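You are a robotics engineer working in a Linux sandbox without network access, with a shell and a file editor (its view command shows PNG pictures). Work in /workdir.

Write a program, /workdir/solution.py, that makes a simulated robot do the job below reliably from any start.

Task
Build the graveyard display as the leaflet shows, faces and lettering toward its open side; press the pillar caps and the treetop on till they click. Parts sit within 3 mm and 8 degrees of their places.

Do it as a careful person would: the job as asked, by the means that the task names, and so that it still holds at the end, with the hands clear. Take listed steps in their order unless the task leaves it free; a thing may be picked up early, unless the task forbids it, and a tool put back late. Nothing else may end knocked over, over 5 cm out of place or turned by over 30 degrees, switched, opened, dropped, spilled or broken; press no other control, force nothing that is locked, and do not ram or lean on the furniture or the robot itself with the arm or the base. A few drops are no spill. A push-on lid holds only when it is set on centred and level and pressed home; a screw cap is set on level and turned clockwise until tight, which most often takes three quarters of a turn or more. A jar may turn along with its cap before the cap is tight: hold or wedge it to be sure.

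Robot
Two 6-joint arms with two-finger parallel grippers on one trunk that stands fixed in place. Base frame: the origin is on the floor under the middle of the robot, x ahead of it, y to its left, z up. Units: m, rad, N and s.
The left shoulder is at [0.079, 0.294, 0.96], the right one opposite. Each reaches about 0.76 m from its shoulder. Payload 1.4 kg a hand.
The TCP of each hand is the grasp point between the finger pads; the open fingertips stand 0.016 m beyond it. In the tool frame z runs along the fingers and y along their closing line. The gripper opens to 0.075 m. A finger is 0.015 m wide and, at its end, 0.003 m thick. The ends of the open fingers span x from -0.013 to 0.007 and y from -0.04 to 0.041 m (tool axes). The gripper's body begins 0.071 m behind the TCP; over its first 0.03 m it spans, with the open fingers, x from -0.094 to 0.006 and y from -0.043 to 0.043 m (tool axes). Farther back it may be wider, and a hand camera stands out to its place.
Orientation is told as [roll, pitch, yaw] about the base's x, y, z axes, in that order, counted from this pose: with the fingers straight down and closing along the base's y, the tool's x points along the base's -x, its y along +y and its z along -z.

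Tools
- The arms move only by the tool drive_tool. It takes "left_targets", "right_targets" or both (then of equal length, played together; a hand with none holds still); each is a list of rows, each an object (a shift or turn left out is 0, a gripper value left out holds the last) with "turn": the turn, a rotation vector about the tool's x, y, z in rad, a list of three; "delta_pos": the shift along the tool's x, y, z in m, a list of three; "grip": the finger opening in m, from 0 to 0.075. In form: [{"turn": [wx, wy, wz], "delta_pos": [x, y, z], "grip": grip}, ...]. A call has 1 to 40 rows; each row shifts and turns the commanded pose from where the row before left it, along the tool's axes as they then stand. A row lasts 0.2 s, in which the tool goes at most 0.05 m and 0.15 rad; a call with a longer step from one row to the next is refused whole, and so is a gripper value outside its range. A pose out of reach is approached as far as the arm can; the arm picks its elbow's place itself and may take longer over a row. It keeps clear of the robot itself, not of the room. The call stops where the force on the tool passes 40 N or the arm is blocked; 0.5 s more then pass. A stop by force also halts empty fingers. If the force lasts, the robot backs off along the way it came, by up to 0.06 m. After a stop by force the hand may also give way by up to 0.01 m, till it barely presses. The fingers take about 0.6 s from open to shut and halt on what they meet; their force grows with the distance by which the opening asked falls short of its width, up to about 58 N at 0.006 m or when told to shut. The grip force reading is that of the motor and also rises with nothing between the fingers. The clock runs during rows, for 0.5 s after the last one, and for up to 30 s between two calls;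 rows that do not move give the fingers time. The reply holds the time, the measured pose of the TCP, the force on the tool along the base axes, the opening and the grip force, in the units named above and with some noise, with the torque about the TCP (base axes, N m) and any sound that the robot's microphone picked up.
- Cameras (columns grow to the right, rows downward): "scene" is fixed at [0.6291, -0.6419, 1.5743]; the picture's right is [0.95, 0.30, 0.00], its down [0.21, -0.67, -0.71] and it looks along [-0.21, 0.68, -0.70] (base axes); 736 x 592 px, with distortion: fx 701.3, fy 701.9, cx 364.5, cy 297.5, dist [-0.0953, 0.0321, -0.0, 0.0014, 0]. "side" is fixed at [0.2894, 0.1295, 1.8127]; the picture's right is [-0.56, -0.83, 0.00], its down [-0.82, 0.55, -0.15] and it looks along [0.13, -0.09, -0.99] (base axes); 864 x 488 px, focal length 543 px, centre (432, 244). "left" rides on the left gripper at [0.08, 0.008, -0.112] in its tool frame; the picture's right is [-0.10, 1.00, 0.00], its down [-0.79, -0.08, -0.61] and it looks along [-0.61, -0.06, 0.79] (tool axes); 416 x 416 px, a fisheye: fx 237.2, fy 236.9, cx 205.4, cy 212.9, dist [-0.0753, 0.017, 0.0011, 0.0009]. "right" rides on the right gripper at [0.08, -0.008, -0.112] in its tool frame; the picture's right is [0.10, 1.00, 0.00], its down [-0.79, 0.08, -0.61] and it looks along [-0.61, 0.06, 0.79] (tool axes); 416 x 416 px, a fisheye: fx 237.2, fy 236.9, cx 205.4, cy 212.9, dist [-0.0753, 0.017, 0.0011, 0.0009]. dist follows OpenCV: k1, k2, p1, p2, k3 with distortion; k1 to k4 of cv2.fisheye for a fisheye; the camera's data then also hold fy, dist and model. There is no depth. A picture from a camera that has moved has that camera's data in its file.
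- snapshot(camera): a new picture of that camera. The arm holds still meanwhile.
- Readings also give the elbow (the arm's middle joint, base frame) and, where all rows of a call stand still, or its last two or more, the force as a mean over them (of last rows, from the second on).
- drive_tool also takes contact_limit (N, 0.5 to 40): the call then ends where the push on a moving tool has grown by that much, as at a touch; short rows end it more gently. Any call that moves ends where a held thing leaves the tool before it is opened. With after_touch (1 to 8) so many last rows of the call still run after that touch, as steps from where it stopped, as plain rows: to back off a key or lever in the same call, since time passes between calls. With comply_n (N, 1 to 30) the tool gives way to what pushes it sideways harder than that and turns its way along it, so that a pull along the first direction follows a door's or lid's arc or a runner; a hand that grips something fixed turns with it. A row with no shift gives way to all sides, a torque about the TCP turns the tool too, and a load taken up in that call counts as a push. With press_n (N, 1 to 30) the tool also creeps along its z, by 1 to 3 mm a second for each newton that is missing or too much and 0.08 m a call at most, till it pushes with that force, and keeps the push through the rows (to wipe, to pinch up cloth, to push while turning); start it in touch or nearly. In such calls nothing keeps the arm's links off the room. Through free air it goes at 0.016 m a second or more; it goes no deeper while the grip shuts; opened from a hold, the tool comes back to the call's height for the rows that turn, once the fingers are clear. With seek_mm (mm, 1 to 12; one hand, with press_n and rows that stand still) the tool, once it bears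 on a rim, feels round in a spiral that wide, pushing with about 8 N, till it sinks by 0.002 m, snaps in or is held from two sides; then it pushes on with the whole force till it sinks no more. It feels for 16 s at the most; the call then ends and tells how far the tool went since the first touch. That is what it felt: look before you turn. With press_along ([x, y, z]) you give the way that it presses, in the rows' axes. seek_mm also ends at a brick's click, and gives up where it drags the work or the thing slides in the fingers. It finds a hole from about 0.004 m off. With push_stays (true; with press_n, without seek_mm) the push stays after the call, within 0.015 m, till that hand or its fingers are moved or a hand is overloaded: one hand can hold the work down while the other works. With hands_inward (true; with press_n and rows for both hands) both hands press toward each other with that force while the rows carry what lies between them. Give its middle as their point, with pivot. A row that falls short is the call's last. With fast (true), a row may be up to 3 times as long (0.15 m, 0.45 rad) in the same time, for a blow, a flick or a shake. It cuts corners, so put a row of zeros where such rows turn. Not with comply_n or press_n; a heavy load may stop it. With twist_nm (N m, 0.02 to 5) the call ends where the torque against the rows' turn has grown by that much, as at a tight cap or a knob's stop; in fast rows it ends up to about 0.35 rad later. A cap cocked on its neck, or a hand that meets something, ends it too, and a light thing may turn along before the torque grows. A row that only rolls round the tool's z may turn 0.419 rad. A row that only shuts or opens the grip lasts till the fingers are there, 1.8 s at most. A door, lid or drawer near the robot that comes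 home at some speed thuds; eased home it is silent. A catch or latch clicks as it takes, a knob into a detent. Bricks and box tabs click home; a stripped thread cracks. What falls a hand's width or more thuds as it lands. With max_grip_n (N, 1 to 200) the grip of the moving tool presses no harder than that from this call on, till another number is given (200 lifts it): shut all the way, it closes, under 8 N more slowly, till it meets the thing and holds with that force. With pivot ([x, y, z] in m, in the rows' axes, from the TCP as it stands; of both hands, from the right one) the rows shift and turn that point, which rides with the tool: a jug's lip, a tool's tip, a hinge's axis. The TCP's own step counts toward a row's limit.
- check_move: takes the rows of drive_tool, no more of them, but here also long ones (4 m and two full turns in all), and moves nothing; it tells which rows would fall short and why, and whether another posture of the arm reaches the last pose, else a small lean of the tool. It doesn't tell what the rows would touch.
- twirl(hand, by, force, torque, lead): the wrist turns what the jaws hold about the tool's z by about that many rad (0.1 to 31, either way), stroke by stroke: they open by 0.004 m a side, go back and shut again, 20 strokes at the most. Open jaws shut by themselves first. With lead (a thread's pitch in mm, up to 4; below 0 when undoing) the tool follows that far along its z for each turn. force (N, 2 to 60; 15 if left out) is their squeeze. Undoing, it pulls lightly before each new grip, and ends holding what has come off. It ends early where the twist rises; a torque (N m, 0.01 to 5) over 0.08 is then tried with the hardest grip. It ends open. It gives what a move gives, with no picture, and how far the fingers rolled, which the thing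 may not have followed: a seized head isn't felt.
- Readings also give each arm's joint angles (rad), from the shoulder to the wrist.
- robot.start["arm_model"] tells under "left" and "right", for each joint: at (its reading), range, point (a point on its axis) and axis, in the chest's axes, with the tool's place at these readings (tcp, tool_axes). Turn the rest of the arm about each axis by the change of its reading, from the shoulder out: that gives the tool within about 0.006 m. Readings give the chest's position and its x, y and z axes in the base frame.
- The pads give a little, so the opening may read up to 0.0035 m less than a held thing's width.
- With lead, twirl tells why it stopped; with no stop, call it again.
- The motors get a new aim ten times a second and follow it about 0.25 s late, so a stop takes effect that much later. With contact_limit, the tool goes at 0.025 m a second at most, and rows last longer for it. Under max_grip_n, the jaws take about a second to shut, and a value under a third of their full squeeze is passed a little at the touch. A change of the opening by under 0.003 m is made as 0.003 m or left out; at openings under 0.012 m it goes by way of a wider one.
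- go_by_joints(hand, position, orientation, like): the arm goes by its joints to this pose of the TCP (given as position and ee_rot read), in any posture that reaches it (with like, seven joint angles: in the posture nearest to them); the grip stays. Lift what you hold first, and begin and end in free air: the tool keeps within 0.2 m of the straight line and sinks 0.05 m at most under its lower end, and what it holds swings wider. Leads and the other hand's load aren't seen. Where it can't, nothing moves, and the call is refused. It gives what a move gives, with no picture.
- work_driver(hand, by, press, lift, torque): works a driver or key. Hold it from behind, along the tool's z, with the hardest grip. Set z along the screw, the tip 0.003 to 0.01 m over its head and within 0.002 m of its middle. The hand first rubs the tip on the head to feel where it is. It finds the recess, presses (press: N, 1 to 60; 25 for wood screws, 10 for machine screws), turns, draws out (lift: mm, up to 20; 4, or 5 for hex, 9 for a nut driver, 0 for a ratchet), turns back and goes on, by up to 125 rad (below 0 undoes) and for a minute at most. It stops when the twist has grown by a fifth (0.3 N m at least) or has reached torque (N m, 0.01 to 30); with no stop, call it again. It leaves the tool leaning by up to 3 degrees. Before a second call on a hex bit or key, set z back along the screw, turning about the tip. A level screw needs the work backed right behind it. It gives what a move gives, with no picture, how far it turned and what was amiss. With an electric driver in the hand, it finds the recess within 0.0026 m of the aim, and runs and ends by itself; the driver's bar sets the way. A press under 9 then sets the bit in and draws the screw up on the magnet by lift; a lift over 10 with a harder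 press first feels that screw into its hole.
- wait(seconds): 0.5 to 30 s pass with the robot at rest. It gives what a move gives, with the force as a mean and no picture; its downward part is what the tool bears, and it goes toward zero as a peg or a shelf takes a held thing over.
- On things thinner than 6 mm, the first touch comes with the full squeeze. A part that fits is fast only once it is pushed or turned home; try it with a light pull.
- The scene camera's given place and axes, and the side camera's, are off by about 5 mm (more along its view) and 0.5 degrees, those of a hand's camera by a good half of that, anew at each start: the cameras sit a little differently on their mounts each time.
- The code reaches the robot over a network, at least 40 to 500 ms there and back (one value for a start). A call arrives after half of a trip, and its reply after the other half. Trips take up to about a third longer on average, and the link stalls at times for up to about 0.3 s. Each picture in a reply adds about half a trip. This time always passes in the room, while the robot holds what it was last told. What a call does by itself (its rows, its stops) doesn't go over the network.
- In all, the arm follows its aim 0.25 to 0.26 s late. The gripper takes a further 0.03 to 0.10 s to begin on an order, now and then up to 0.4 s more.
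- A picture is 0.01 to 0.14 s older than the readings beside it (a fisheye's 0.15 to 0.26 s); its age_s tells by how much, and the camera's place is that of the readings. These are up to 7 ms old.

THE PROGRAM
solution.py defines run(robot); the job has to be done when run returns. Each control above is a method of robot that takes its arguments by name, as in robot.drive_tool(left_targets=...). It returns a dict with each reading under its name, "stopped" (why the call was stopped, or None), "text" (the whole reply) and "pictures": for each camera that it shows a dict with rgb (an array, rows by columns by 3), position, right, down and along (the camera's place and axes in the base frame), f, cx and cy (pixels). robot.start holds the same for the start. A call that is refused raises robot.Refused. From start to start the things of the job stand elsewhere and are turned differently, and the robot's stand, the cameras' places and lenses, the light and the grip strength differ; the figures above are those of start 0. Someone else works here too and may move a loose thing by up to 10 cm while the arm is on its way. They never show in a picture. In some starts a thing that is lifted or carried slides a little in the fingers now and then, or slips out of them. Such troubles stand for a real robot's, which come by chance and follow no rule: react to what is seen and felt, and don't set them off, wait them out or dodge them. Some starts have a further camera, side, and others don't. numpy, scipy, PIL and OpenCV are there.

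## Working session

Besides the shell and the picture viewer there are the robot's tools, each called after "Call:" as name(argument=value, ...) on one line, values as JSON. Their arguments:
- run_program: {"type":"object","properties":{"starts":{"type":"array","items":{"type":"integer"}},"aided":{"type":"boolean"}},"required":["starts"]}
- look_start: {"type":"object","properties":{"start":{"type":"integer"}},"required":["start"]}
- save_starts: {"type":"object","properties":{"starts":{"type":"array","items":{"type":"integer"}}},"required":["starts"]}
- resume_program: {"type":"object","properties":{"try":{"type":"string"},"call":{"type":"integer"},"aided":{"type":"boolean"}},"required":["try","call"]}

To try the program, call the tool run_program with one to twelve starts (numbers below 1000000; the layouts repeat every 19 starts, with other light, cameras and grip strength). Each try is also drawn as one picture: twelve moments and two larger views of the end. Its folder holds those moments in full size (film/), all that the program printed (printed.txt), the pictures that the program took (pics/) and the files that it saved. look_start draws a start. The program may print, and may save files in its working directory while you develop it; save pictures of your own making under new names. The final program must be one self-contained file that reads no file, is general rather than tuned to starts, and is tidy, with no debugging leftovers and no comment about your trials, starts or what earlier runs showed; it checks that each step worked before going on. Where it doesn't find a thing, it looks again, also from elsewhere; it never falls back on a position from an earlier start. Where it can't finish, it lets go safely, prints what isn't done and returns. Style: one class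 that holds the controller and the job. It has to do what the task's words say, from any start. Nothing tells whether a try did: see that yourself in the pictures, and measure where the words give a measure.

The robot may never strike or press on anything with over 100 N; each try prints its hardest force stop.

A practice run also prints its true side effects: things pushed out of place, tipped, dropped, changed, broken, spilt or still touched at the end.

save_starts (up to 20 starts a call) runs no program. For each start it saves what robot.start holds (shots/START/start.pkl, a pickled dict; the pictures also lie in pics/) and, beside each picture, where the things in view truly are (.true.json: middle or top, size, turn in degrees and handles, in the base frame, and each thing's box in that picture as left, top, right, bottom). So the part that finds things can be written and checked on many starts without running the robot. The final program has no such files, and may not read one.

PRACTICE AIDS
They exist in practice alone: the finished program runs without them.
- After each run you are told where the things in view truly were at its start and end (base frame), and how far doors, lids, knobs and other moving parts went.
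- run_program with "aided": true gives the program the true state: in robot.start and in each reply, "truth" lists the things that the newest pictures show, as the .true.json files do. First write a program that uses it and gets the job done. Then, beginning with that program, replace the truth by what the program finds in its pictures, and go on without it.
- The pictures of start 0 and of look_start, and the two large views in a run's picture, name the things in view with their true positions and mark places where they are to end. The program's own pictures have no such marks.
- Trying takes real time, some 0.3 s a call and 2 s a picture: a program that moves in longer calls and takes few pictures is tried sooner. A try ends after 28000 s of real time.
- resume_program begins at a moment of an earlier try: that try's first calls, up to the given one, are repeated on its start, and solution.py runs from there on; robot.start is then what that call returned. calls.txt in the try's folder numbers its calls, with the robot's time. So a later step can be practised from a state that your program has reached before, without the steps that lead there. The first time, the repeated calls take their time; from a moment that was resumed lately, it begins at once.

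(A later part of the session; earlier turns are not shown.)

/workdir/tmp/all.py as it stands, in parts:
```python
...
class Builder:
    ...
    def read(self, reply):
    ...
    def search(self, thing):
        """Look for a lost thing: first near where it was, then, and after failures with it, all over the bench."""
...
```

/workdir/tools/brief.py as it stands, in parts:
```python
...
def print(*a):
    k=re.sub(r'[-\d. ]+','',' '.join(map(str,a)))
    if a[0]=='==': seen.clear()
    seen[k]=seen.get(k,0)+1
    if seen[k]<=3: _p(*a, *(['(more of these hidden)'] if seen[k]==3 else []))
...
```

```bash
cd /workdir; ls runs/054_start209 runs/054_start209/pics | head -30; python tools/pic.py 054_start209 431 445 447 449; cat src/g_plan.py
```

```text
runs/054_start209:
calls.txt
film
film.png
lenses.pkl
moves.pkl
pics
printed.txt
solution.py
state_0000.pkl
state_0036.pkl
state_0052.pkl
state_0062.pkl
state_0082.pkl
state_0110.pkl
state_0135.pkl
state_0161.pkl
state_0176.pkl
state_0196.pkl
state_0212.pkl
state_0235.pkl
state_0264.pkl
state_0285.pkl
state_0294.pkl
state_0314.pkl
state_0334.pkl
state_0354.pkl
state_0377.pkl
state_0399.pkl
state_0429.pkl
245 245
    # ------------------------------------------------------------ planning

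    def obstacles(self, without=()):
        """All that an arm must keep clear of, but for the table's top and the other arm.

        The more often the task in hand has failed, the closer the hand may come; it may even brush the kit's own parts."""
        leeway = min(self.busy.failures if self.busy else 0, 5) * 0.5 * MM
        out, margin = [make_obstacle(BEAM, np.eye(4), 0.01 - 4 * leeway)], max(5 * MM - 6 * leeway, 0)
        if not self.rack.lost:
            out.append(make_obstacle(FURNITURE, self.where(self.rack), margin))
        return out + [make_obstacle(thing.kind.bulk, self.where(thing), margin if thing is self.leaflet else -leeway)
                      for thing in self.things if thing not in without and not thing.lost]

    def other(self, arm):
        return self.arms[arm is self.arms[0]]

    def arm_obstacle(self, arm, posture, gap, margin):
        middles, radii = self.arm_balls(arm, posture[None], gap, False)
        corners = middles[:, 0].T[:, None] + radii[:, None, None] * np.vstack([np.eye(3), -np.eye(3)])
        return make_obstacle(model([solid(corners.reshape(-1, 3) / MM, "hand")]), np.eye(4), margin)

    @staticmethod
    def posture(arm):
        return arm.angles + flaw_table(arm.side, arm.angles, arm.way) @ arm.flaws

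    @staticmethod
    def arm_balls(arm, postures, gap, fine, load=None):
        frames = arm.root.place @ arm_frames(arm.side, postures)
        groups = LINK_BALLS + [(6, hand_balls([arm.side], gap, fine))]
        if load is not None:
            groups.append((6, np.c_[load, np.zeros(len(load))]))
        return (np.concatenate([carried(frames[:, link], balls) for link, balls in groups], 2),
                np.concatenate([balls[:, 3] for _, balls in groups]).astype(np.float32))

    def room_for(self, arm, postures, gap, obstacles, fine=True, load=None, horizon=0.012):
        """The room that the arm has in each posture. The fingertips may come closer to the table than to things."""
        middles, radii = self.arm_balls(arm, postures, gap, fine, load)
        heights = middles[2] - radii - TABLE
        over_table = np.where((radii > 0) | (not fine), heights, np.minimum(3 * heights + MM, heights + 6 * MM)).min(1)
        from_root = (np.hypot(*(middles[:2, :, 13:] - arm.root.place[:2, 3, None, None])) - radii[13:] - 0.085).min(1)
        return np.min([over_table, from_root, clearance(middles, radii + WRIST_SWAY * fine * (radii > 0.03), obstacles, horizon)], 0)

    @staticmethod
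    def strain(arm, tools):
        """Postures for tool poses, and a cost that grows without bound toward the ends of the arm's range."""
        postures, spare = solve_arm(arm.side, inverse(arm.root.place) @ tools)
        margin = np.minimum(postures - JOINT_LOW - np.maximum(arm.flaws[6:12], 0),
                            JOINT_HIGH - postures + np.minimum(arm.flaws[6:12], 0)).min(-1)
        with np.errstate(divide="ignore"):
            slack = np.maximum(spare - 0.3 * MM, 0)
            return postures, 0.05 / np.maximum(margin - 0.03, 0) + 0.08 / np.sqrt(slack) + (7 * MM / (slack + MM)) ** 2

    def stance(self, thing):
        """The pose by which a thing is taken: a panel that leans in the rack counts as upright under its top."""
        place = self.where(thing)
        return turned_about(place, apply(place, Z * 0.039), least_turn(place[:3, 2], Z)) if thing.parent is self.rack else place

    def grasps_for(self, thing):
        grasps, arm = grasp_table(thing.kind), thing.parent
        return with_hold(grasps, inverse(thing.place), arm.gap + MM, arm.pinch) if arm in self.arms else grasps

    def odd_grasps(self, thing):
        """The usual pinches, and more that are made up from random attitudes in which the hand gets to the thing."""
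        place, chance, count, kind, usual = self.stance(thing), self.chance, 20000, thing.kind, grasp_table(thing.kind)
        families = [([tool] * 2, width, spot) for tool, width, spot in zip(usual.tools[:, 0], usual.widths, usual.spots)]
        obstacles, tools = self.obstacles([thing]), np.tile(np.eye(4), (count, 1, 1))
        pinches = list(product(kind.pinches, pad_spots(kind)[::2]))
        for arm, level in product(self.arms, (False, True)):
            outward = place[:3, 3] - arm.root.place[:3, 3]
            if level:
                angles = chance.normal((0, -1.28, 0), (0.2, 0.08, 0.15), (count, 3))
            else:
                angles = np.c_[chance.normal(size=count) * chance.choice([0.3, 1.3], count), -chance.uniform(-0.3, 1.5, count),
                               chance.uniform(-2, 2, count) * chance.choice([0.3, 1], count)]
            angles[:, 0] += np.arctan2(outward[1], outward[0])
            tools[:, :3, :3] = place[:3, :3].T @ Rotation.from_euler("ZYZ", angles).as_matrix() @ DOWNWARD
            for (middle, yaw, width), spot in product(kind.tips, [PAD_EDGE]) if level else pinches:
                middle, gaps = np.multiply(middle, MM), np.full(count, width * MM + OPENING)
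                tools[:, :3, 3] = middle - tools[:, :3, :3] @ spot
                lines = settled_lines(kind, yaw, tools[:, :3, 1])
                postures, strain = self.strain(arm, place @ tools)
                kept = np.flatnonzero((np.sum(lines * tools[:, :3, 1], 1) > np.cos((14 if kind.rights or level else 38) * DEG))
                                      & ((tools[:, 2, 0] < -0.85) | (not level)) & (strain < 30)
                                      & (lowest_of_hand(place @ tools, gaps) > TABLE))[:700]
                if len(kept):
                    for k in kept[self.room_for(arm, postures[kept], gaps[0], obstacles, False) > MM][:400 // len(kind.pinches)]:
                        settled = turned_about(tools[k], middle, least_turn(tools[k, :3, 1], lines[k]))
                        families.append(([settled, tools[k].copy()], width * MM, spot))
        return make_grasps(kind, families)

    def make_station(self, grasps, place, care=1.0, extra=0.0, source=False, seat=None):
        """A pose at which a thing is taken up or put down, with hopeful costs of all grasps of both arms there."""
        tools = place @ grasps.tools
        slant = np.abs((place @ grasps.held)[..., 2, 1])
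        hopeful = (slant < (0.3 if seat and not source else 0.65)) & (tools[..., 2, 2] < -0.15) & (source | ~grasps.leaning)
        tools = tools[hopeful]
        shared = ((grasps.costs + extra + 12 * slant)[hopeful] + care * 2.5 * (1 + tools[:, 2, 2])
                  + np.where(lowest_of_hand(tools, grasps.openings[hopeful]) < TABLE, np.inf, 0))
        if seat and not source:
            shared += 5 * (tools[:, 2] @ CAMERA_MOUNTS[1][:, 3] + seat.depth + 0.007 < TABLE + LOW_VIEW)
        if seat and seat.name == "treetop" and not source:
            shared += 5 * (np.linalg.norm(tools[:, :2] @ CAMERA_MOUNTS[1][:, 3] - place[:2, 3], axis=1) < 0.025)
        if seat and seat.kind.name == "cap" and not source:
            overhang = np.linalg.norm(tools[:, :2] @ (-0.044, 0, -0.24, 1) - place[:2, 3], axis=1)
            shared += np.where(overhang < 0.08, (overhang / 0.06) ** 4, np.inf)
        costs = np.full((2,) + hopeful.shape, np.inf, np.float32)
        for row, arm in zip(costs, self.arms):
            row[hopeful] = shared + care * self.strain(arm, tools)[1]
        return Record(place=place, costs=costs, checked=np.isinf(costs), best=costs.min(2), settles=None, seat=seat,
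                      rise=max(STAND_OFF, seat.depth + HOVER) if seat else STAND_OFF)

    def source_station(self, thing, grasps):
        """The station at which a thing is now. After failures chance has a say in the grasp."""
        seat = next((seat for seat in SEATS if seat.kind is thing.kind and self.occupant(seat) is thing), None)
        whims = self.chance.exponential(0.6 * thing.failures, (len(grasps.costs), 1))
        station = self.make_station(grasps, self.stance(thing), 0.5, whims, True, seat)
        for index, arm in enumerate(self.arms):
            if arm.held is thing:
                station.costs[:], station.checked[:] = np.inf, True
                station.costs[index, 0, 0] = 0
                station.best = station.costs.min(2)
        return station

    def check_station(self, station, grasps, index, beyond, obstacles):
        """Replace the most promising hopeful costs of one arm at a station by true ones."""
        arm = self.arms[index]
        promise = np.where(station.checked[index], np.inf, station.costs[index] + beyond[:, None]).ravel()
        chosen = np.argsort(promise)[:40]
        families, variants = np.unravel_index(chosen[np.isfinite(promise[chosen])], grasps.costs.shape)
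        for opening in np.unique(grasps.openings[families, variants]):
            at = tuple(k[grasps.openings[families, variants] == opening] for k in (families, variants))
            ways = approaches(station.place @ grasps.tools[at], station.rise)
            postures, strain = self.strain(arm, ways)
            room = self.room_for(arm, postures.reshape(-1, 6), opening, obstacles).reshape(len(ways), -1).min(0)
            with np.errstate(divide="ignore"):
                station.costs[index][at] += 3 * MM / np.maximum(room - 0.7 * MM, 0) - 0.26 + 0.2 * (strain.max(0) - strain[0])
            station.checked[index][at] = True
        station.best = station.costs.min(2)

    def free_spots(self, thing, obstacles):
        """Roomy spots on the table: one near each arm and one between them."""
        grid = np.stack(np.meshgrid(np.arange(-0.08, 0.48, 0.01), np.arange(-0.205, 0.05, 0.01), [0.008]), -1)
        points = apply(self.where(self.rack), grid.reshape(-1, 3))
        room = clearance(points.T[..., None], np.zeros(1), obstacles + self.reserved, 0.07) - thing.shape.radius
        spots = []
        for wish in ((0.42, 0.2), (0.42, -0.2), (0.38, 0.0)):
            score = np.where(room > 0.008, room - 0.2 * np.linalg.norm(points[:, :2] - wish, axis=1), -np.inf)
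            for spot in spots:
                score[np.linalg.norm(points[:, :2] - spot, axis=1) < 0.05] = -np.inf
            if np.isfinite(score.max()):
                spots.append(points[score.argmax(), :2])
        return spots

    def stopovers(self, thing, grasps, obstacles):
        """Stations where the thing can be set down and taken anew: on the table or, for a fence, in the rack."""
        kind, stations = thing.kind, []
        if kind.name == "fence":
            for slot in SLOTS:
                if slot.kind is kind and not self.occupant(slot):
                    stations.append(self.make_station(grasps, self.seat_pose(slot), seat=slot))
                    stations[-1].settles = self.make_station(grasps, self.seat_pose(slot), 0.5, source=True, seat=slot)
            return stations
        now, held = self.where(thing)[2, :3], thing.parent in self.arms
        ups = [Z] + (kind.rests[1:] if held or now[2] < -0.5 else [now] if now[2] < 0.9 else [])
        for x, y in self.free_spots(thing, obstacles):
            for up in ups:
                for yaw in np.arange(0, 360 / kind.turns if up is Z else 360, 30) * DEG:
                    place = resting(thing.shape, rot_z(yaw) @ turn(least_turn(up, Z)), x, y)
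                    stations.append(self.make_station(grasps, place, 0.5, 3.0 * (kind.name == "cross") if up is Z else 0.5))
                if up is Z and now[2] < 0.5 and kind.rights:
                    upright = stations[-1]
                    for yaw in np.arange(0, 360, 30) * DEG:
                        for lean in np.array([X, Y][:1 if kind.turns == ROUND else 2]) * kind.rights * DEG:
                            stations.append(self.make_station(grasps, resting(thing.shape, rot_z(yaw) @ turn(lean), x, y), 0.5, 1.0))
                            stations[-1].settles = upright
        return stations

    def plan(self, things, goals=None, seat=None, ignored=()):
        """The first move of the cheapest way to bring one of the things to a goal pose or else to any free spot."""
        moves = []
        for indirect, odd, enough in ((False, False, 7), (True, False, 14), (True, True, 0)):
            for thing in things:
                if odd and thing.parent in self.arms:
                    continue
                grasps = self.odd_grasps(thing) if odd else self.grasps_for(thing)
                stops = self.stopovers(thing, grasps, self.obstacles([thing])) if indirect or goals is None else []
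                ends = stops if goals is None else [self.make_station(grasps, goal, seat=seat) for goal in goals]
                move = ends and self.cheapest(grasps, self.source_station(thing, grasps), stops * indirect, ends,
                                              self.obstacles([thing, *ignored]))
                if move:
                    move.thing = thing
                    moves.append(move)
            if min((move.cost for move in moves), default=np.inf) < enough + 7 * (goals is None):
                break
        return min(moves, key=lambda move: move.cost, default=None)

    def make_room(self, things, goals, seat):
        """A move that takes a loose part out of the way of the hand that is to fetch one of the things."""
        ends = np.array([self.where(things[0])] + ([self.seat_pose(seat)] if seat else []))[:, :3, 3]
        loose = [thing for thing in self.parts if not thing.lost and thing not in [*things, *self.seated.values()]]
        loose.sort(key=lambda thing: np.linalg.norm(ends - self.where(thing)[:3, 3], axis=1).min())
        for count in (1, 2, 4, 8):
            move = self.plan(things, goals, seat, loose[:count])
            if move:
                postures = self.strain(move.arm, approaches(np.array([self.stance(move.thing) @ move.grasp, move.tool]), move.lift))[0]
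                blockers = [thing for thing in loose[:count] if self.room_for(move.arm, postures.reshape(-1, 6), move.opening, [
                    make_obstacle(thing.kind.bulk, self.where(thing))]).min() < 2 * MM]
                self.reserved += [self.arm_obstacle(move.arm, posture, move.opening, 0.01) for posture in postures[0]]
                return self.plan(blockers) if blockers else move
        return None

    def any_way_down(self, thing):
        """A move that lays a held thing on the table in whatever attitude leaves it least far to fall."""
        arm, obstacles, count, moves = thing.parent, self.obstacles([thing]), 6000, []
        tools, gaps = np.tile(np.eye(4), (count, 1, 1)), np.full(count, arm.gap + OPENING)
        tools[:, :3, :3] = Rotation.random(count, random_state=self.chance).as_matrix()
        places = tools @ thing.place
        lowest = np.minimum((places[:, 2, :3] @ thing.shape.corners.T).min(1) + places[:, 2, 3], lowest_of_hand(tools, gaps) - 2 * MM)
        middles = places[:, :3] @ np.r_[thing.shape.middle, 1]
        for x, y in self.free_spots(thing, obstacles):
            tools[:, :3, 3] = np.c_[x - middles[:, 0], y - middles[:, 1], TABLE - lowest]
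            postures, strain = self.strain(arm, approaches(tools, STAND_OFF))
            costs = strain.max(0) + 200 * (middles[:, 2] - lowest) + 2 * tools[:, 2, 2]
            for k in np.argsort(costs)[:30]:
                if np.isfinite(costs[k]) and self.room_for(arm, postures[:, k], gaps[0], obstacles).min() > 2 * MM:
                    moves.append(Record(arm=arm, thing=thing, cost=costs[k], seat=None, tool=tools[k].copy(), width=arm.gap,
                                        held=inverse(thing.place)))
        return min(moves, key=lambda move: move.cost, default=None)

    def cheapest(self, grasps, source, stops, ends, obstacles):
        for _ in range(60):
            layers = [(ends, np.zeros(len(ends)))]
            onward = [np.min([end.best for end in ends], 0)]
            for _ in range(3 if stops else 0):
                layers.append((stops, np.array([((stop.settles or stop).best + onward[-1]).min() + 2 for stop in stops])))
                onward.append(np.min([stop.best + value for stop, value in zip(*layers[-1])], 0))
            totals = [(source.best + cost).min() for cost in onward]
            if not np.isfinite(min(totals)):
                return None
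            station, moves, sure = source, [], True
            for level in range(int(np.argmin(totals)), -1, -1):
                index, family = np.unravel_index((station.best + onward[level]).argmin(), station.best.shape)
                stations, values = layers[level]
                target = stations[np.argmin([other.best[index, family] for other in stations] + values)]
                taking, putting = (s.costs[index, family].argmin() for s in (station, target))
                move = make_move(self.arms[index], grasps, family, taking)
                move.cost, move.lift, move.seat = min(totals), station.rise, target.seat
                move.tool = target.place @ grasps.tools[family, putting]
                moves.append(move)
                for one, variant, beyond in ((station, taking, onward[level]), (target, putting, station.best)):
                    if not one.checked[index, family, variant]:
                        sure = False
                        self.check_station(one, grasps, index, beyond[index], obstacles)
                station = target.settles or target
            if sure:
                return moves[0]
        return None

    def waypoints(self, arm, ends):
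        """Random postures to pass through between two others, with the hand drawn back, up and in."""
        share, lift, fold = self.chance.random((3, 130, 1))
        nodes = ends[0] + np.clip(2 * share - 0.5, 0, 1) * (ends[1] - ends[0])
        tools = arm_frames(arm.side, nodes[:60])[:, 6]
        inward = -tools[:, :3, 3] * [1, 1, 0] / np.linalg.norm(tools[:, :2, 3], axis=1, keepdims=True)
        back, rise, drawn = self.chance.random((3, 60, 1)) ** 2
        tools[:, :3, 3] += 0.14 * rise * Z + 0.16 * drawn * inward - 0.06 * back * tools[:, :3, 2]
        nodes += lift ** 2 * [0, -0.9, 0, 0, 0, 0] + (1.3 * fold - 0.3) * lift * [0, -0.4, 0.9, -0.6, 0, 0]
        nodes[:60] = solve_arm(arm.side, tools)[0]
        nodes[100:] += self.chance.normal(size=(30, 6)) * [0.2, 0.1, 0.1, 0.3, 0.3, 0.4]
        return np.clip(nodes, JOINT_LOW + 0.12, JOINT_HIGH - 0.12)

    def route(self, arm, goal, gap, strictness):
        """Postures that lead to the goal posture clear of everything, or None."""
        ends, other = np.array([self.posture(arm), goal]), self.other(arm)
        obstacles = self.obstacles([arm.held]) + [self.arm_obstacle(other, self.posture(other), other.gap, 0.03)]
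        load = apply(arm.held.place, arm.held.kind.points) if arm.held else None
        weights = np.array([0.5, 0.5, 0.4, 0.25, 0.2, 0.08])

        def room_at(postures, late):
            """The room in each posture, with the fingers as they are now or, late on the way, as they are to be."""
            room = np.zeros(len(postures))
            for chosen, width in ((~late, arm.gap), (late, gap)):
                if chosen.any():
                    room[chosen] = self.room_for(arm, postures[chosen], width, obstacles, False, load, 0.03)
            return room

        def lack(postures):
            """How much of the wanted room each posture lacks; no end of it where there is too little."""
            distances = np.linalg.norm((postures[:, None] - ends) * weights, axis=-1)
            wanted = np.minimum(0.028, (at_ends + 0.35 * distances).min(1))
            room = room_at(postures, distances[:, 1] < distances[:, 0])
            return np.where(room < np.minimum(strictness * wanted, wanted) - 2.5 * MM, 100, np.maximum(wanted - room, 0))

        at_ends = room_at(ends, np.array([False, True]))
        nodes = self.waypoints(arm, ends)
        nodes = np.vstack([ends, nodes[lack(nodes) < 0.03 * (1 - strictness)]])
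        lengths = np.linalg.norm((nodes[:, None] - nodes) * weights, axis=-1)
        costs, unchecked = lengths + 0.04, np.ones(lengths.shape, bool)
        for tries in range(100):
            total, before = shortest_path(costs + 0.01 * tries * unchecked, indices=1, return_predecessors=True)
            if total[0] > 100:
                return None
            path = [0]
            while path[-1] != 1:
                path.append(before[path[-1]])
            legs = [leg for leg in zip(path, path[1:]) if unchecked[leg]]
            if not legs:
                return nodes[path]
            for a, b in legs:
                postures = np.linspace(nodes[a], nodes[b], int(lengths[a, b] / 0.012) + 2)
                costs[a, b] = costs[b, a] = costs[a, b] + 15 * lack(postures).max()
                unchecked[a, b] = unchecked[b, a] = False
        return None
```

View /workdir/tmp/a.png

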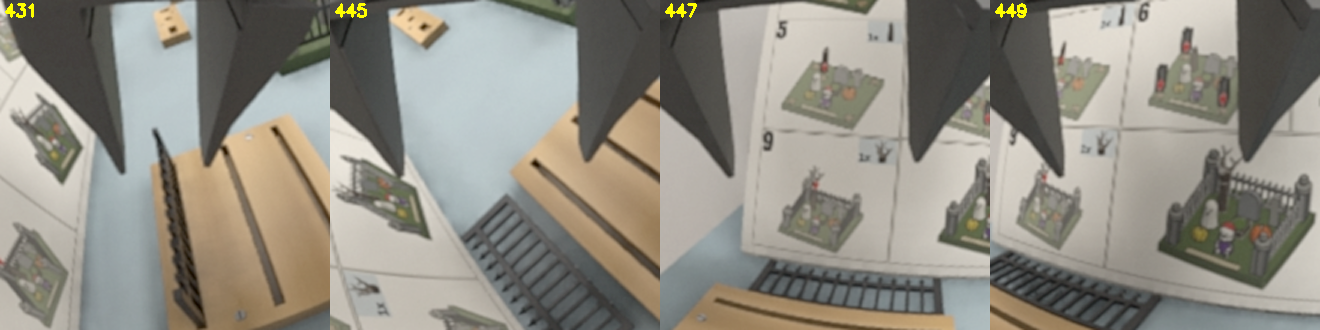

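```bash
cd /workdir; cat > tmp/t210.py <<'E'
import glob,re
for d in sorted(glob.glob('runs/04[5-9]_*')+glob.glob('runs/05*_*')):
    try: L=open(d+'/printed.txt').read().split('\n')
    except: continue
    plan=None;pulls=[]
    for i,l in enumerate(L):
        if ' PLAN ' in l: plan=l
        if ' pull ' in l:
            pulls.append(l)
        elif pulls:
            if 'fence' in plan:
                p=plan.split()
                m=re.search(r'\[([^\]]*)\] (\w+) cost ([\d.]+) to (.*) tilts (.*)',plan)
                last=pulls[-1].split()
                gaps=[float(x.split()[3]) for x in pulls]
                print(d[5:],p[0],m.group(1),m.group(2),m.group(5),'n',len(pulls),'F',last[2],'gaps',gaps[0],gaps[-1],'rise',last[7],'|',l[:70])
            pulls=[]
E
python tmp/t210.py; cat src/d_grasps.py
```

```text
045_start100 470 593.6 215.8 left 13 10 w4 z39 lean True n 2 F 6.50 gaps 3.6 3.6 rise -0.0 | 480   fence q0.37 s1.4 b1.00  held [5.5 0.0 44.6]
045_start100 502 631.9 216.4 left 33 30 w4 z39 lean True n 3 F 8.00 gaps 4.0 3.6 rise -1.9 | 513   fence q0.32 s1.0 b1.00  held [18.0 0.0 40.5]
045_start101 546 608.8 300.7 left 13 10 w4 z39 lean True n 2 F 6.50 gaps 3.6 3.6 rise -0.0 | 555   lag [3.9 -0.3 10.1 -1.2 -30.5 -2.4] s31
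045_start101 574 647.2 300.2 left 22 10 w4 z39 lean True n 3 F 8.00 gaps 5.1 3.6 rise -0.3 | 588   fence q0.40 s1.5 b1.00  held [5.7 0.0 47.9]
045_start103 397 595.1 295.6 left 13 10 w4 z39 lean True n 2 F 6.50 gaps 3.4 3.4 rise 0.0 | 410   fence q0.28 s0.7 b1.00  held [6.8 -0.0 48.1]
045_start103 425 633.4 295.0 left 17 10 w4 z39 lean True n 2 F 6.50 gaps 3.6 3.6 rise -0.1 | 438   fence q0.29 s0.4 b1.00  held [5.0 -0.0 43.3]
045_start106 399 594.9 253.5 left 13 10 w4 z39 lean True n 2 F 6.50 gaps 3.5 3.5 rise -0.2 | 409   fence q0.49 s0.6 b1.00  held [5.3 -0.0 46.6]
045_start106 424 632.9 253.4 left 24 20 w4 z39 lean True n 3 F 8.00 gaps 3.9 3.7 rise -0.4 | 435   fence q0.46 s1.1 b1.00  held [11.8 -0.0 44.2]
045_start112 447 587.9 313.2 left 13 10 w4 z39 lean True n 2 F 6.50 gaps 3.4 3.4 rise 0.1 | 457   fence q0.46 s1.8 b1.00  held [6.0 -0.0 48.9]
045_start112 473 626.1 313.6 left 17 10 w4 z39 lean True n 3 F 8.00 gaps 4.0 3.6 rise 0.1 | 484   fence q0.36 s0.6 b1.00  held [7.0 -0.0 45.8]
047_start104 439 610.8 202.1 left 41 40 w4 z39 lean True n 4 F 6.50 gaps 3.4 3.4 rise -2.0 | 452   fence q0.27 s1.9 b1.00  held [24.4 0.0 40.2]
047_start104 467 648.9 201.9 left 28 20 w4 z39 lean True n 5 F 8.00 gaps 5.6 3.7 rise -1.2 | 484   fence q0.33 s0.9 b1.00  held [12.6 0.0 45.1]
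047_start104 500 687.1 201.8 left 39 30 w4 z39 lean True n 3 F 5.00 gaps 7.5 6.5 rise -0.0 | 509   ! stopped in row 5 (left hand): the arm was blocked; the command
047_start104 500 687.1 201.8 left 39 30 w4 z39 lean True n 1 F 6.50 gaps 6.0 6.0 rise -0.1 | 510   ! stopped in row 5 (left hand): the arm was blocked; the command
047_start104 500 687.1 201.8 left 39 30 w4 z39 lean True n 2 F 9.50 gaps 5.4 3.6 rise -1.9 | 514   fence q0.28 s0.6 b1.00  held [14.8 0.0 40.3]
047_start105 396 609.0 243.6 left 33 30 w4 z39 lean True n 5 F 8.00 gaps 4.1 3.6 rise -4.5 | 409   fence q0.69 s0.7 b1.00  held [-16.4 0.0 38.8]
047_start105 424 647.1 242.6 left 22 10 w4 z39 lean True n 5 F 8.00 gaps 5.0 3.6 rise -0.5 | 438   fence q0.49 s1.0 b1.00  held [6.6 -0.0 49.4]
047_start105 456 685.3 241.7 left 32 20 w4 z39 lean True n 6 F 9.50 gaps 7.2 3.6 rise -0.9 | 470   fence q0.50 s0.5 b1.00  held [11.4 0.0 44.6]
047_start113 411 586.9 253.8 left 21 20 w4 z39 lean True n 4 F 6.50 gaps 3.6 3.6 rise -0.4 | 423   fence q0.38 s0.5 b1.00  held [12.7 -0.0 46.1]
047_start121 601 491.0 142.1 right 28 10 w4 z39 lean True n 4 F 6.50 gaps 6.1 6.3 rise 0.5 | 612   ! stopped in row 5 (right hand): the held thing left the tool; t
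047_start121 614 463.9 115.1 right 17 10 w4 z39 lean True n 3 F 5.00 gaps 0.0 0.0 rise 3.9 | 628 TROUBLE the fence has slipped out of the fingers
047_start121 631 463.9 115.2 right 36 30 w4 z39 lean True n 2 F 3.50 gaps 0.0 0.0 rise 2.6 | 645 TROUBLE the fence has slipped out of the fingers
047_start121 653 491.1 142.1 right 26 0 w4 z39 lean True n 2 F 3.50 gaps 0.0 0.0 rise 2.9 | 664 TROUBLE the fence has slipped out of the fingers
047_start121 667 463.9 115.2 right 24 20 w4 z39 lean True n 2 F 3.50 gaps 0.0 0.0 rise 2.4 | 677 TROUBLE the fence has slipped out of the fingers
047_start121 679 464.0 115.2 right 24 20 w4 z39 lean True n 2 F 3.50 gaps 0.0 0.0 rise 2.5 | 689 TROUBLE the fence has slipped out of the fingers
047_start121 696 464.0 115.2 right 36 30 w4 z39 lean True n 2 F 3.50 gaps 0.0 0.0 rise 2.9 | 706 TROUBLE the fence has slipped out of the fingers
047_start121 715 464.0 115.3 right 17 10 w4 z39 lean True n 2 F 3.50 gaps 0.0 0.0 rise 2.1 | 728 TROUBLE the fence has slipped out of the fingers
047_start121 732 464.0 115.3 right 28 20 w4 z39 lean True n 3 F 5.00 gaps 0.0 0.0 rise 3.6 | 743 TROUBLE the fence has slipped out of the fingers
047_start121 746 464.0 115.3 right 17 10 w4 z39 lean True n 3 F 5.00 gaps 0.0 0.0 rise 3.0 | 760 TROUBLE the fence has slipped out of the fingers
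047_start121 768 464.0 115.3 right 20 0 w4 z39 lean True n 2 F 3.50 gaps 0.0 0.0 rise 2.4 | 781 TROUBLE the fence has slipped out of the fingers
047_start121 784 464.0 115.3 right 20 0 w4 z39 lean True n 2 F 3.50 gaps 0.0 0.0 rise 2.4 | 794 TROUBLE the fence has slipped out of the fingers
047_start121 797 491.1 142.2 right 32 20 w4 z39 lean True n 2 F 3.50 gaps 0.0 0.0 rise 2.8 | 808 TROUBLE the fence has slipped out of the fingers
047_start121 823 450.2 125.6 right 17 10 w4 z39 lean True n 2 F 3.50 gaps 0.0 0.0 rise 2.3 | 837 TROUBLE the fence has slipped out of the fingers
047_start121 840 491.1 142.2 right 28 10 w4 z39 lean True n 2 F 3.50 gaps 0.0 0.0 rise 3.2 | 850 TROUBLE the fence has slipped out of the fingers
047_start121 858 464.0 115.3 right 17 10 w4 z39 lean True n 2 F 3.50 gaps 0.0 0.0 rise 2.7 | 868 TROUBLE the fence has slipped out of the fingers
047_start121 870 464.0 115.4 right 28 20 w4 z39 lean True n 2 F 3.50 gaps 0.0 0.0 rise 2.2 | 886 TROUBLE the fence has slipped out of the fingers
047_start140 601 490.3 140.2 right 28 10 w4 z39 lean True n 5 F 8.00 gaps 5.9 3.2 rise 7.9 | 615   fence q0.24 s1.9 b1.00  held [5.5 -0.0 49.5]
047_start140 631 517.5 167.2 right 37 20 w4 z39 lean True n 4 F 6.50 gaps 7.3 6.6 rise 0.3 | 644   ! stopped in row 4 (right hand): the held thing left the tool; t
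047_start140 651 463.3 113.3 right 36 30 w4 z39 lean True n 3 F 5.00 gaps 0.0 0.0 rise 4.1 | 663 TROUBLE the fence has slipped out of the fingers
047_start140 666 517.4 167.3 right 37 20 w4 z39 lean True n 2 F 3.50 gaps 0.0 0.0 rise 3.4 | 676 TROUBLE the fence has slipped out of the fingers
047_start140 683 517.4 167.2 right 33 10 w4 z39 lean True n 2 F 3.50 gaps 0.0 0.0 rise 3.2 | 696 TROUBLE the fence has slipped out of the fingers
047_start140 699 517.4 167.2 right 33 10 w4 z39 lean True n 2 F 3.50 gaps 0.0 0.0 rise 3.3 | 709 TROUBLE the fence has slipped out of the fingers
047_start140 723 517.4 167.2 right 33 10 w4 z39 lean True n 2 F 3.50 gaps 0.0 0.0 rise 3.3 | 737 TROUBLE the fence has slipped out of the fingers
047_start140 766 517.5 167.2 right 33 10 w4 z39 lean True n 2 F 3.50 gaps 0.0 0.0 rise 3.6 | 777 TROUBLE the fence has slipped out of the fingers
047_start142 466 609.6 199.3 left 41 40 w4 z39 lean True n 3 F 5.00 gaps 3.5 3.5 rise -1.8 | 477   fence q0.24 s1.2 b1.00  held [23.2 0.0 38.8]
047_start142 492 647.7 199.1 left 28 20 w4 z39 lean True n 4 F 6.50 gaps 5.1 3.8 rise -1.2 | 504   fence q0.33 s0.8 b1.00  held [14.7 -0.0 47.8]
047_start142 519 685.8 199.0 left 39 30 w4 z39 lean True n 3 F 5.00 gaps 6.5 6.2 rise -0.3 | 528   ! stopped in row 5 (left hand): the arm was blocked; the command
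047_start142 519 685.8 199.0 left 39 30 w4 z39 lean True n 1 F 6.50 gaps 4.1 4.1 rise -0.5 | 529   ! stopped in row 5 (left hand): the arm was blocked; the command
047_start142 519 685.8 199.0 left 39 30 w4 z39 lean True n 2 F 9.50 gaps 4.1 3.5 rise -1.8 | 533   fence q0.25 s0.5 b1.00  held [19.2 0.0 44.1]
047_start99 464 587.8 351.8 left 13 10 w4 z39 lean True n 4 F 6.50 gaps 3.5 3.5 rise 0.2 | 479   fence q0.43 s0.5 b1.00  held [6.2 -0.0 46.2]
048_start121 603 491.0 142.1 right 28 10 w4 z39 lean True n 4 F 6.50 gaps 5.8 5.6 rise 3.8 | 614   ! stopped in row 5 (right hand): the arm was blocked; the comman
048_start121 603 491.0 142.1 right 28 10 w4 z39 lean True n 1 F 8.00 gaps 5.6 5.6 rise 2.3 | 615   ! stopped in row 5 (right hand): the arm was blocked; the comman
048_start121 603 491.0 142.1 right 28 10 w4 z39 lean True n 1 F 9.50 gaps 5.3 5.3 rise 3.1 | 616   ! stopped in row 5 (right hand): the held thing left the tool; t
049_start121 603 491.0 142.1 right 28 10 w4 z44 lean True n 4 F 5 gaps 4.8 4.8 rise 8.7 | 614   ! stopped in row 4 (right hand): the held thing left the tool; t
050_start121 603 491.0 142.1 right 28 10 w4 z44 lean True n 4 F 5 gaps 4.5 4.5 rise 6.5 | 614   ! stopped in row 5 (right hand): the held thing left the tool; t
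050_start121 603 491.0 142.1 right 28 10 w4 z44 lean True n 1 F 6 gaps 3.2 3.2 rise 42.4 | 618   fence q0.20 s1.2 b1.00  held [6.8 0.0 54.8]
050_start121 634 518.1 169.0 right 37 20 w4 z44 lean True n 3 F 4 gaps 4.6 4.6 rise 3.6 | 643   ! stopped in row 5 (right hand): the held thing left the tool; t
# ---------------------------------------------------------------- room for the arm

def row_of_balls(start, end, radius, count):
    return np.c_[np.linspace(start, end, count), np.full(count, radius)] * MM


def finger_balls(fine):
    """Balls (x, y, z, radius) that cover the finger on the tool's +y side when the hand is shut."""
    tip, stem = hand_shape(1, 0).solids[:2]
    groups = [(skin(model([tip]), 0.0035 if fine else 0.01), 0), (skin(model([stem]), 0.009 if fine else 0.02), 1.5 * MM)]
    return np.vstack([np.c_[points, np.full(len(points), radius)] for points, radius in groups]
                     + [row_of_balls((-70, y, -67), (-96, y, -67), 6, 4) for y in (8, 20)])


FINGER_BALLS = {fine: finger_balls(fine) for fine in (False, True)}
PALM_BALLS = np.vstack([row_of_balls((-2, y, -81), (-88, y, -81), 12, 6) for y in (-34, -12, 12, 34)]
                       + [row_of_balls((-44, 0, -100), (-44, 0, -175), 32, 4), row_of_balls((-82, 0, -98), (0, 0, 0), 18, 1)])
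LINK_BALLS = [(1, row_of_balls((0, 0, 130), (0, 0, 264), 42, 4)), (2, row_of_balls((-55, 0, 30), (-60, 0, 245), 38, 7)),
              (3, row_of_balls((0, 0, 40), (-62, 0, 68), 43, 2))]
WRIST_SWAY = np.float32(7 * MM)


def hand_balls(sides, gap, fine):
    """Balls that cover the hand, with the camera as it sits on the given sides, in the tool's frame."""
    finger = FINGER_BALLS[fine] + [0, gap / 2, 0, 0]
    cameras = [row_of_balls((-10, 0, -112), (75, 8 * side, -121), 8, 9) for side in sides]
    cameras += [row_of_balls((88.5, 9 * side, -123), (0, 0, 0), 17, 1) for side in sides]
    return np.vstack([finger, finger * [1, -1, 1, 1], PALM_BALLS] + cameras)


def lowest_of_hand(tools, gaps):
    """Roughly, the height of the hand's lowest point in each of many poses."""
    ups, fingers = tools[:, 2], np.array([(6.3, 2.7, 15.5), (-4.8, 2.7, 15.5), (-20.9, 5.3, -4.3), (-100, 22, -63)]) * MM
    heights = ups[:, ::2] @ fingers[:, ::2].T - np.abs(ups[:, 1:2]) * (fingers[:, 1] + gaps[:, None] / 2)
    return ups[:, 3] + np.minimum(heights.min(1), ups[:, :3] @ (0.0885, 0, -0.123) - 0.02)


def carried(places, balls):
    """The middles of the balls for each of many poses, as x, y and z tables."""
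    rows = np.moveaxis(places[:, :3], 1, 0).astype(np.float32)
    return rows @ np.c_[balls[:, :3], np.ones(len(balls))].T.astype(np.float32)


def make_obstacle(shape, place, margin=0.0):
    solids = moved(shape.solids, place)
    lows, highs = (np.array([pick(part.corners, 0) for part in solids]) for pick in (np.min, np.max))
    return Record(solids=solids, lows=lows, highs=highs, margin=margin)


def clearance(middles, radii, obstacles, horizon=0.02):
    """For each row of balls, the least room between them and the obstacles, up to a horizon."""
    room = np.full(middles.shape[1], horizon)
    low, high = (middles - radii).min(2), (middles + radii).max(2)
    for obstacle in obstacles:
        reach = horizon + obstacle.margin
        start, end = obstacle.lows.min(0)[:, None] - reach, obstacle.highs.max(0)[:, None] + reach
        rows = np.flatnonzero(np.all((high > start) & (low < end), 0))
        if not len(rows):
            continue
        near = middles[:, rows]
        row, ball = np.nonzero(np.all((near + radii > start[..., None]) & (near - radii < end[..., None]), 0))
        points = near[:, row, ball]
        gaps = np.full(len(row), reach)
        for part, start, end in zip(obstacle.solids, obstacle.lows, obstacle.highs):
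            boxed = np.maximum(start[:, None] - points, points - end[:, None]).max(0) - radii[ball]
            close = np.flatnonzero(boxed < gaps)
            outside = (part.normals @ points[:, close] - part.offsets[:, None]).max(0) - radii[ball[close]]
            gaps[close] = np.minimum(gaps[close], np.maximum(outside, boxed[close]))
        np.minimum.at(room, rows[row], gaps - obstacle.margin)
    return room


# ---------------------------------------------------------------- grasps

PAD_SPOTS = np.array([(-0.5, 0, 10.5), (-2, 0, 4), (0.3, 0, 13.5)]) * MM
PAD_EDGE = np.array([4.5, 0, 11]) * MM
OPENING = 9 * MM
WIDE = 75 * MM
STAND_OFF = 45 * MM
HOVER = 26 * MM
FINGERTIPS = np.array([0.75, 0, 15.5]) * MM
FORK = np.array([0, -1.5, 20.5]) * MM
FORK_PRESSES = np.array([pose(FORK, hand_turn(yaw * DEG, 15 * DEG)) @ pose(-FINGERTIPS) for yaw in (0, 180, 50, 230, 117, 297)])
FENCE_HOLDS = np.array([pose((x, 0, 0.039), hand_turn(yaw * DEG, tilt * DEG)) @ pose(-PAD_SPOTS[0])
                        for x, yaw, tilt in product((-0.03, 0, 0.03), (0, 180), (0, 20, 40))])
PAST_TWIGS = [((0, 0, z), closing + 180 * (tilt > 0), tilt, 17)
              for z, closing, tilt in product((4, 6), range(-6, 10, 3), (-57, -54, -51, -48, -34, -31, 70, 73, 76, 79))]
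FENCE_LEANS = (0, -8, 8, -14, 14, -19, 19, -23, 23, -26, 26, -30, 30)


def pad_spots(kind):
    """Where on the pads a kind may be held. The pads' very ends would squeeze a rod out."""
    return PAD_SPOTS[:{"fence": 1, "trunk": 2}.get(kind.name, 3)]


def room_round(kind, tools, gaps, back):
    """The room that the fingers, opened so wide and drawn back so far, have beside the thing that they pinch."""
    room, own = np.zeros(len(tools)), [make_obstacle(kind.bulk, np.eye(4))]
    for gap in np.unique(gaps):
        balls, alike = hand_balls((-1, 1), gap, True), np.flatnonzero(gaps == gap)
        for rows in np.array_split(alike, 1 + len(alike) // 300):
            room[rows] = clearance(carried(tools[rows] @ pose(-Z * back), balls), balls[:, 3], own, 0.002)
    return room


def make_grasps(kind, families):
    """A table of pinches by family and variant. Any variant of a family leaves the thing held alike.

    A family gives the hold and poses askew to it from which the thing settles into it, the width, and the spot on the pads."""
    tools, widths, spots = (np.array(column) for column in zip(*families))
    kept = room_round(kind, tools[:, 0], widths, 0) > -1.6 * MM
    tools, widths, spots = tools[kept], widths[kept], spots[kept]
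    skews = np.linalg.norm(np.cross(tools[:, :, :3, 1], tools[:, :1, :3, 1]), axis=-1)
    openings = widths[:, None] + OPENING + np.round(12 * skews) * 2 * MM
    middles = tools[:, 0, :3, 3] + (tools[:, 0, :3, :3] @ spots[..., None])[..., 0]
    costs = (spots[:, 2:] > 12 * MM) + skews / (8 * DEG) + (skews / 0.36) ** 6 + (8 + 60 * skews) * np.abs(middles[:, :1])
    costs += 250 * np.abs(middles[:, 1:2]) * (kind.name != "plinth")
    for column, back in product(range(tools.shape[1]), (0, 0.012, 0.026)):
        rows = np.flatnonzero(np.isfinite(costs[:, 0] + costs[:, column]))
        room = room_round(kind, tools[rows, column], openings[rows, column], back)
        costs[rows, column] += np.where(room > 0.3 * MM, 2 - room / MM, np.inf)
    kept = np.isfinite(costs[:, 0])
    columns = np.tile(np.arange(tools.shape[1]), kind.turns)
    spins = np.repeat([pose(rotation=rot_z(2 * np.pi * k / kind.turns)) for k in range(kind.turns)], tools.shape[1], 0)
    return Record(tools=spins @ tools[kept][:, columns], held=spins @ tools[kept, :1], openings=openings[kept][:, columns],
                  costs=costs[kept][:, columns], widths=widths[kept], spots=spots[kept], leaning=columns > 0, spins=spins)


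def grasp_table(kind):
    """The usual ways to pinch a kind."""
    if not kind.grasps:
        leans, pinches, families = FENCE_LEANS if kind.name == "fence" else (0,), PAST_TWIGS * (kind.name == "treetop"), []
        for middle, yaw, width in kind.pinches:
            yaws = np.arange(12, 372, 15) if yaw is None else np.arange(yaw, yaw + 360, 90 if kind.turns == 4 else 180)
            pinches += product([middle], yaws[yaws - yaws[0] < 360 / kind.turns], range(-180, 180, 10), [width])
        for (middle, closing, tilt, width), spot in product(pinches, pad_spots(kind)):
            attitude = hand_turn((closing - 90) * DEG, tilt * DEG)
            tools = [pose(np.multiply(middle, MM), rot_x(lean * DEG) @ attitude) @ pose(-spot) for lean in leans]
            families.append((tools, width * MM, spot))
        kind.grasps = make_grasps(kind, families)
    return kind.grasps


def settled_lines(kind, yaw, lines):
    """For fingers that close askew along these lines of a thing's frame: the lines along which they end up holding it."""
    bearings = np.arctan2(lines[:, 1], lines[:, 0])
    if yaw is not None:
        bearings -= wrap(bearings - yaw * DEG, np.pi / 2 if kind.turns == 4 else np.pi)
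    return np.c_[np.cos(bearings), np.sin(bearings), np.zeros(len(lines))]


def with_hold(grasps, hold, width, spot):
    """The table with a hand's present hold as its first family."""
    tools, row = grasps.spins @ hold, np.zeros(len(grasps.spins))
    first = dict(tools=tools, held=tools, openings=row + width + OPENING, costs=row, widths=width, spots=spot)
    return Record(leaning=grasps.leaning, **{name: np.concatenate([[value], getattr(grasps, name)]) for name, value in first.items()})


def make_move(arm, grasps, family, variant):
    return Record(arm=arm, width=grasps.widths[family], spot=grasps.spots[family],
                  grasp=grasps.tools[family, variant], held=grasps.held[family, variant],
                  opening=grasps.openings[family, variant], leaning=grasps.leaning[variant])


def approaches(tools, rise):
    """The tool poses, and poses on the ways to them along the fingers and from above."""
    return np.array([tools] + [way for k in (0.4, 1) for way in (tools @ pose(-Z * k * STAND_OFF), pose(Z * k * rise) @ tools)])


def resting(shape, rotation, x, y, floor=TABLE):
    """The pose of a shape that is turned so and lies on a floor with its middle over x, y."""
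    middle = rotation @ shape.middle
    return pose((x - middle[0], y - middle[1], floor - (shape.corners @ rotation[2]).min()), rotation)

Traceback (most recent call last):
  File "/workdir/tmp/t210.py", line 15, in <module>
    gaps=[float(x.split()[3]) for x in pulls]
          ~~~~~^^^^^^^^^^^^^^
ValueError: could not convert string to float: 'gap'
```

```bash
cd /workdir; sed -i "s#glob.glob('runs/04\[5-9\]_\*')+glob.glob('runs/05\*_\*')#glob.glob('runs/053_*')+glob.glob('runs/054_*')#" tmp/t210.py; python tmp/t210.py; tools/lines.sh 054_start209 399 416 200; grep -n -i "fence" src/b_things.py
```

```text
053_start121 603 491.0 142.1 right 25 10 w4 z39 lean True n 8 F 3.40 gaps 5.8 3.7 rise 15.2 | 620   fence q0.25 s0.5 b1.00  held [6.1 0.0 49.2]
053_start121 636 518.1 169.0 right 54 47 w4 z39 lean True n 12 F 4.80 gaps 13.8 3.4 rise 50.4 | 656   fence q0.41 s4.1 b1.00  held [45.8 -0.0 14.1]
054_start200 393 607.6 244.0 left 24 20 w4 z39 lean True n 6 F 6.00 gaps 3.7 3.7 rise 22.1 | 407   fence q0.63 s0.6 b1.00  held [-14.6 -0.0 44.2]
054_start200 422 645.9 243.0 left 21 10 w4 z39 lean True n 9 F 4.10 gaps 4.8 3.7 rise 14.4 | 440   fence q0.54 s1.0 b1.00  held [7.0 -0.0 50.1]
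054_start200 455 684.1 242.1 left 32 20 w4 z39 lean True n 8 F 7.40 gaps 6.8 3.4 rise 53.4 | 471   fence q0.54 s1.0 b1.00  held [12.9 -0.0 45.6]
054_start201 437 595.2 255.8 left 13 10 w4 z39 lean True n 5 F 5.30 gaps 3.6 3.6 rise 22.6 | 450   fence q0.40 s0.5 b1.00  held [6.6 -0.0 46.7]
054_start201 466 633.2 255.7 left 24 20 w4 z39 lean True n 5 F 5.30 gaps 3.8 3.6 rise 19.0 | 485   fence q0.46 s0.8 b1.00  held [12.7 0.0 46.9]
054_start205 371 603.9 165.6 left 31 30 w4 z39 lean True n 4 F 4.60 gaps 3.7 3.7 rise 19.0 | 382   lag [-0.8 -0.7 -9.6 -2.4 17.5 0.7] s26
054_start205 399 642.2 166.1 left 42 40 w4 z39 lean True n 5 F 5.30 gaps 3.7 3.7 rise 28.2 | 411   lag [-2.7 -0.7 -12.8 -2.0 17.2 -5.7] s35
054_start205 427 680.4 166.6 left 37 30 w4 z39 lean True n 11 F 4.10 gaps 5.4 3.4 rise 35.4 | 446   fence q0.41 s1.6 b1.00  held [18.8 0.0 45.9]
054_start206 411 589.7 248.7 left 13 10 w4 z39 lean True n 5 F 5.30 gaps 3.5 3.5 rise 23.1 | 424   fence q0.48 s1.1 b1.00  held [6.7 0.0 48.6]
054_start207 366 586.9 314.2 left 13 10 w4 z39 lean True n 5 F 5.30 gaps 3.4 3.4 rise 24.9 | 379   fence q0.57 s1.5 b1.00  held [6.5 -0.0 49.6]
054_start207 587 625.0 314.6 left 17 10 w4 z39 lean True n 6 F 6.00 gaps 3.8 3.5 rise 27.0 | 607   fence q0.55 s0.8 b1.00  held [4.9 -0.0 46.3]
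054_start208 712 586.7 254.2 left 21 20 w4 z39 lean True n 5 F 5.30 gaps 3.5 3.5 rise 21.6 | 727   fence q0.45 s2.5 b1.00  held [11.5 -0.0 47.2]
054_start209 399 603.0 250.7 left 13 10 w4 z39 lean True n 4 F 4.60 gaps 3.4 3.4 rise 20.4 | 414   fence q0.36 s2.6 b1.00  held [5.8 0.0 48.5]
054_start209 429 641.2 250.0 left 27 20 w4 z39 lean True n 6 F 6.00 gaps 4.7 4.3 rise 2.8 | 441   ! stopped in row 5 (left hand): the held thing left the tool; th
399 plinth q0.16 s0.8 b0.50 
399 fence q0.19 s1.7 b0.57 
399 PLACED back fence [0.3 0.1 -0.1 -0.4 -1.1 -0.5] True
399 PLAN t774 cpu57 left fence [603.0 250.7] left cost 2.0 to left fence tilts 13 10 w4 z39 lean True
401 fence q0.28 s2.1 b0.51 
403 landed [1.9 -0.5 2.0 -0.3 -0.3 -0.1] [-1.7 0.3 0.6]
406 landed [-0.3 0.1 -0.6 0.3 -0.1 -0.2] [-2.2 0.4 0.4]
407 grip 3.4 of 4.0, 19.4 N
408 pull 2.50 3.40 19.40 [0.1 0.3 3.1 -0.0 0.0 0.1]
409 pull 3.20 3.40 19.10 [0.4 0.6 7.1 -0.0 -0.0 0.1]
410 pull 3.90 3.40 18.50 [2.3 -0.0 11.2 -0.1 -0.5 0.1]
411 pull 4.60 3.40 19.20 [8.5 -0.4 20.4 -0.3 -2.0 0.1]
414 fence q0.36 s2.6 b1.00 held [5.8 0.0 48.5]
416 fence q0.24 s3.4 b1.00 held [4.2 -0.2 52.5]
416 plinth q0.16 s2.5 b0.50 
416 pillar q0.10 s1.2 b0.48 
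416 pillar q0.38 s0.6 b0.40 
88:def fence_shape():
114:    """The table, the wall and the other kit, from the middle of the fence rack."""
200:    make_kind("fence", fence_shape(), 2, [((x, 0, 39), 90, 4) for x in (0, -30, 30)], [Y],
218:SEATS += [make_seat("back fence", "fence", 0, 68, 16, 45.5, 0, ("back left pillar", "back right pillar")),
219:          make_seat("left fence", "fence", -68, 0, 16, 45.5, 90, ("front left pillar", "back left pillar")),
220:          make_seat("right fence", "fence", 68, 0, 16, 45.5, 90, ("front right pillar", "back right pillar"))]
224:SLOTS = [make_seat(f"slot {k + 2}", "fence", 0, k * 38.2, 4, 10.6, base="rack") for k in (-1, 0, 1)]
```

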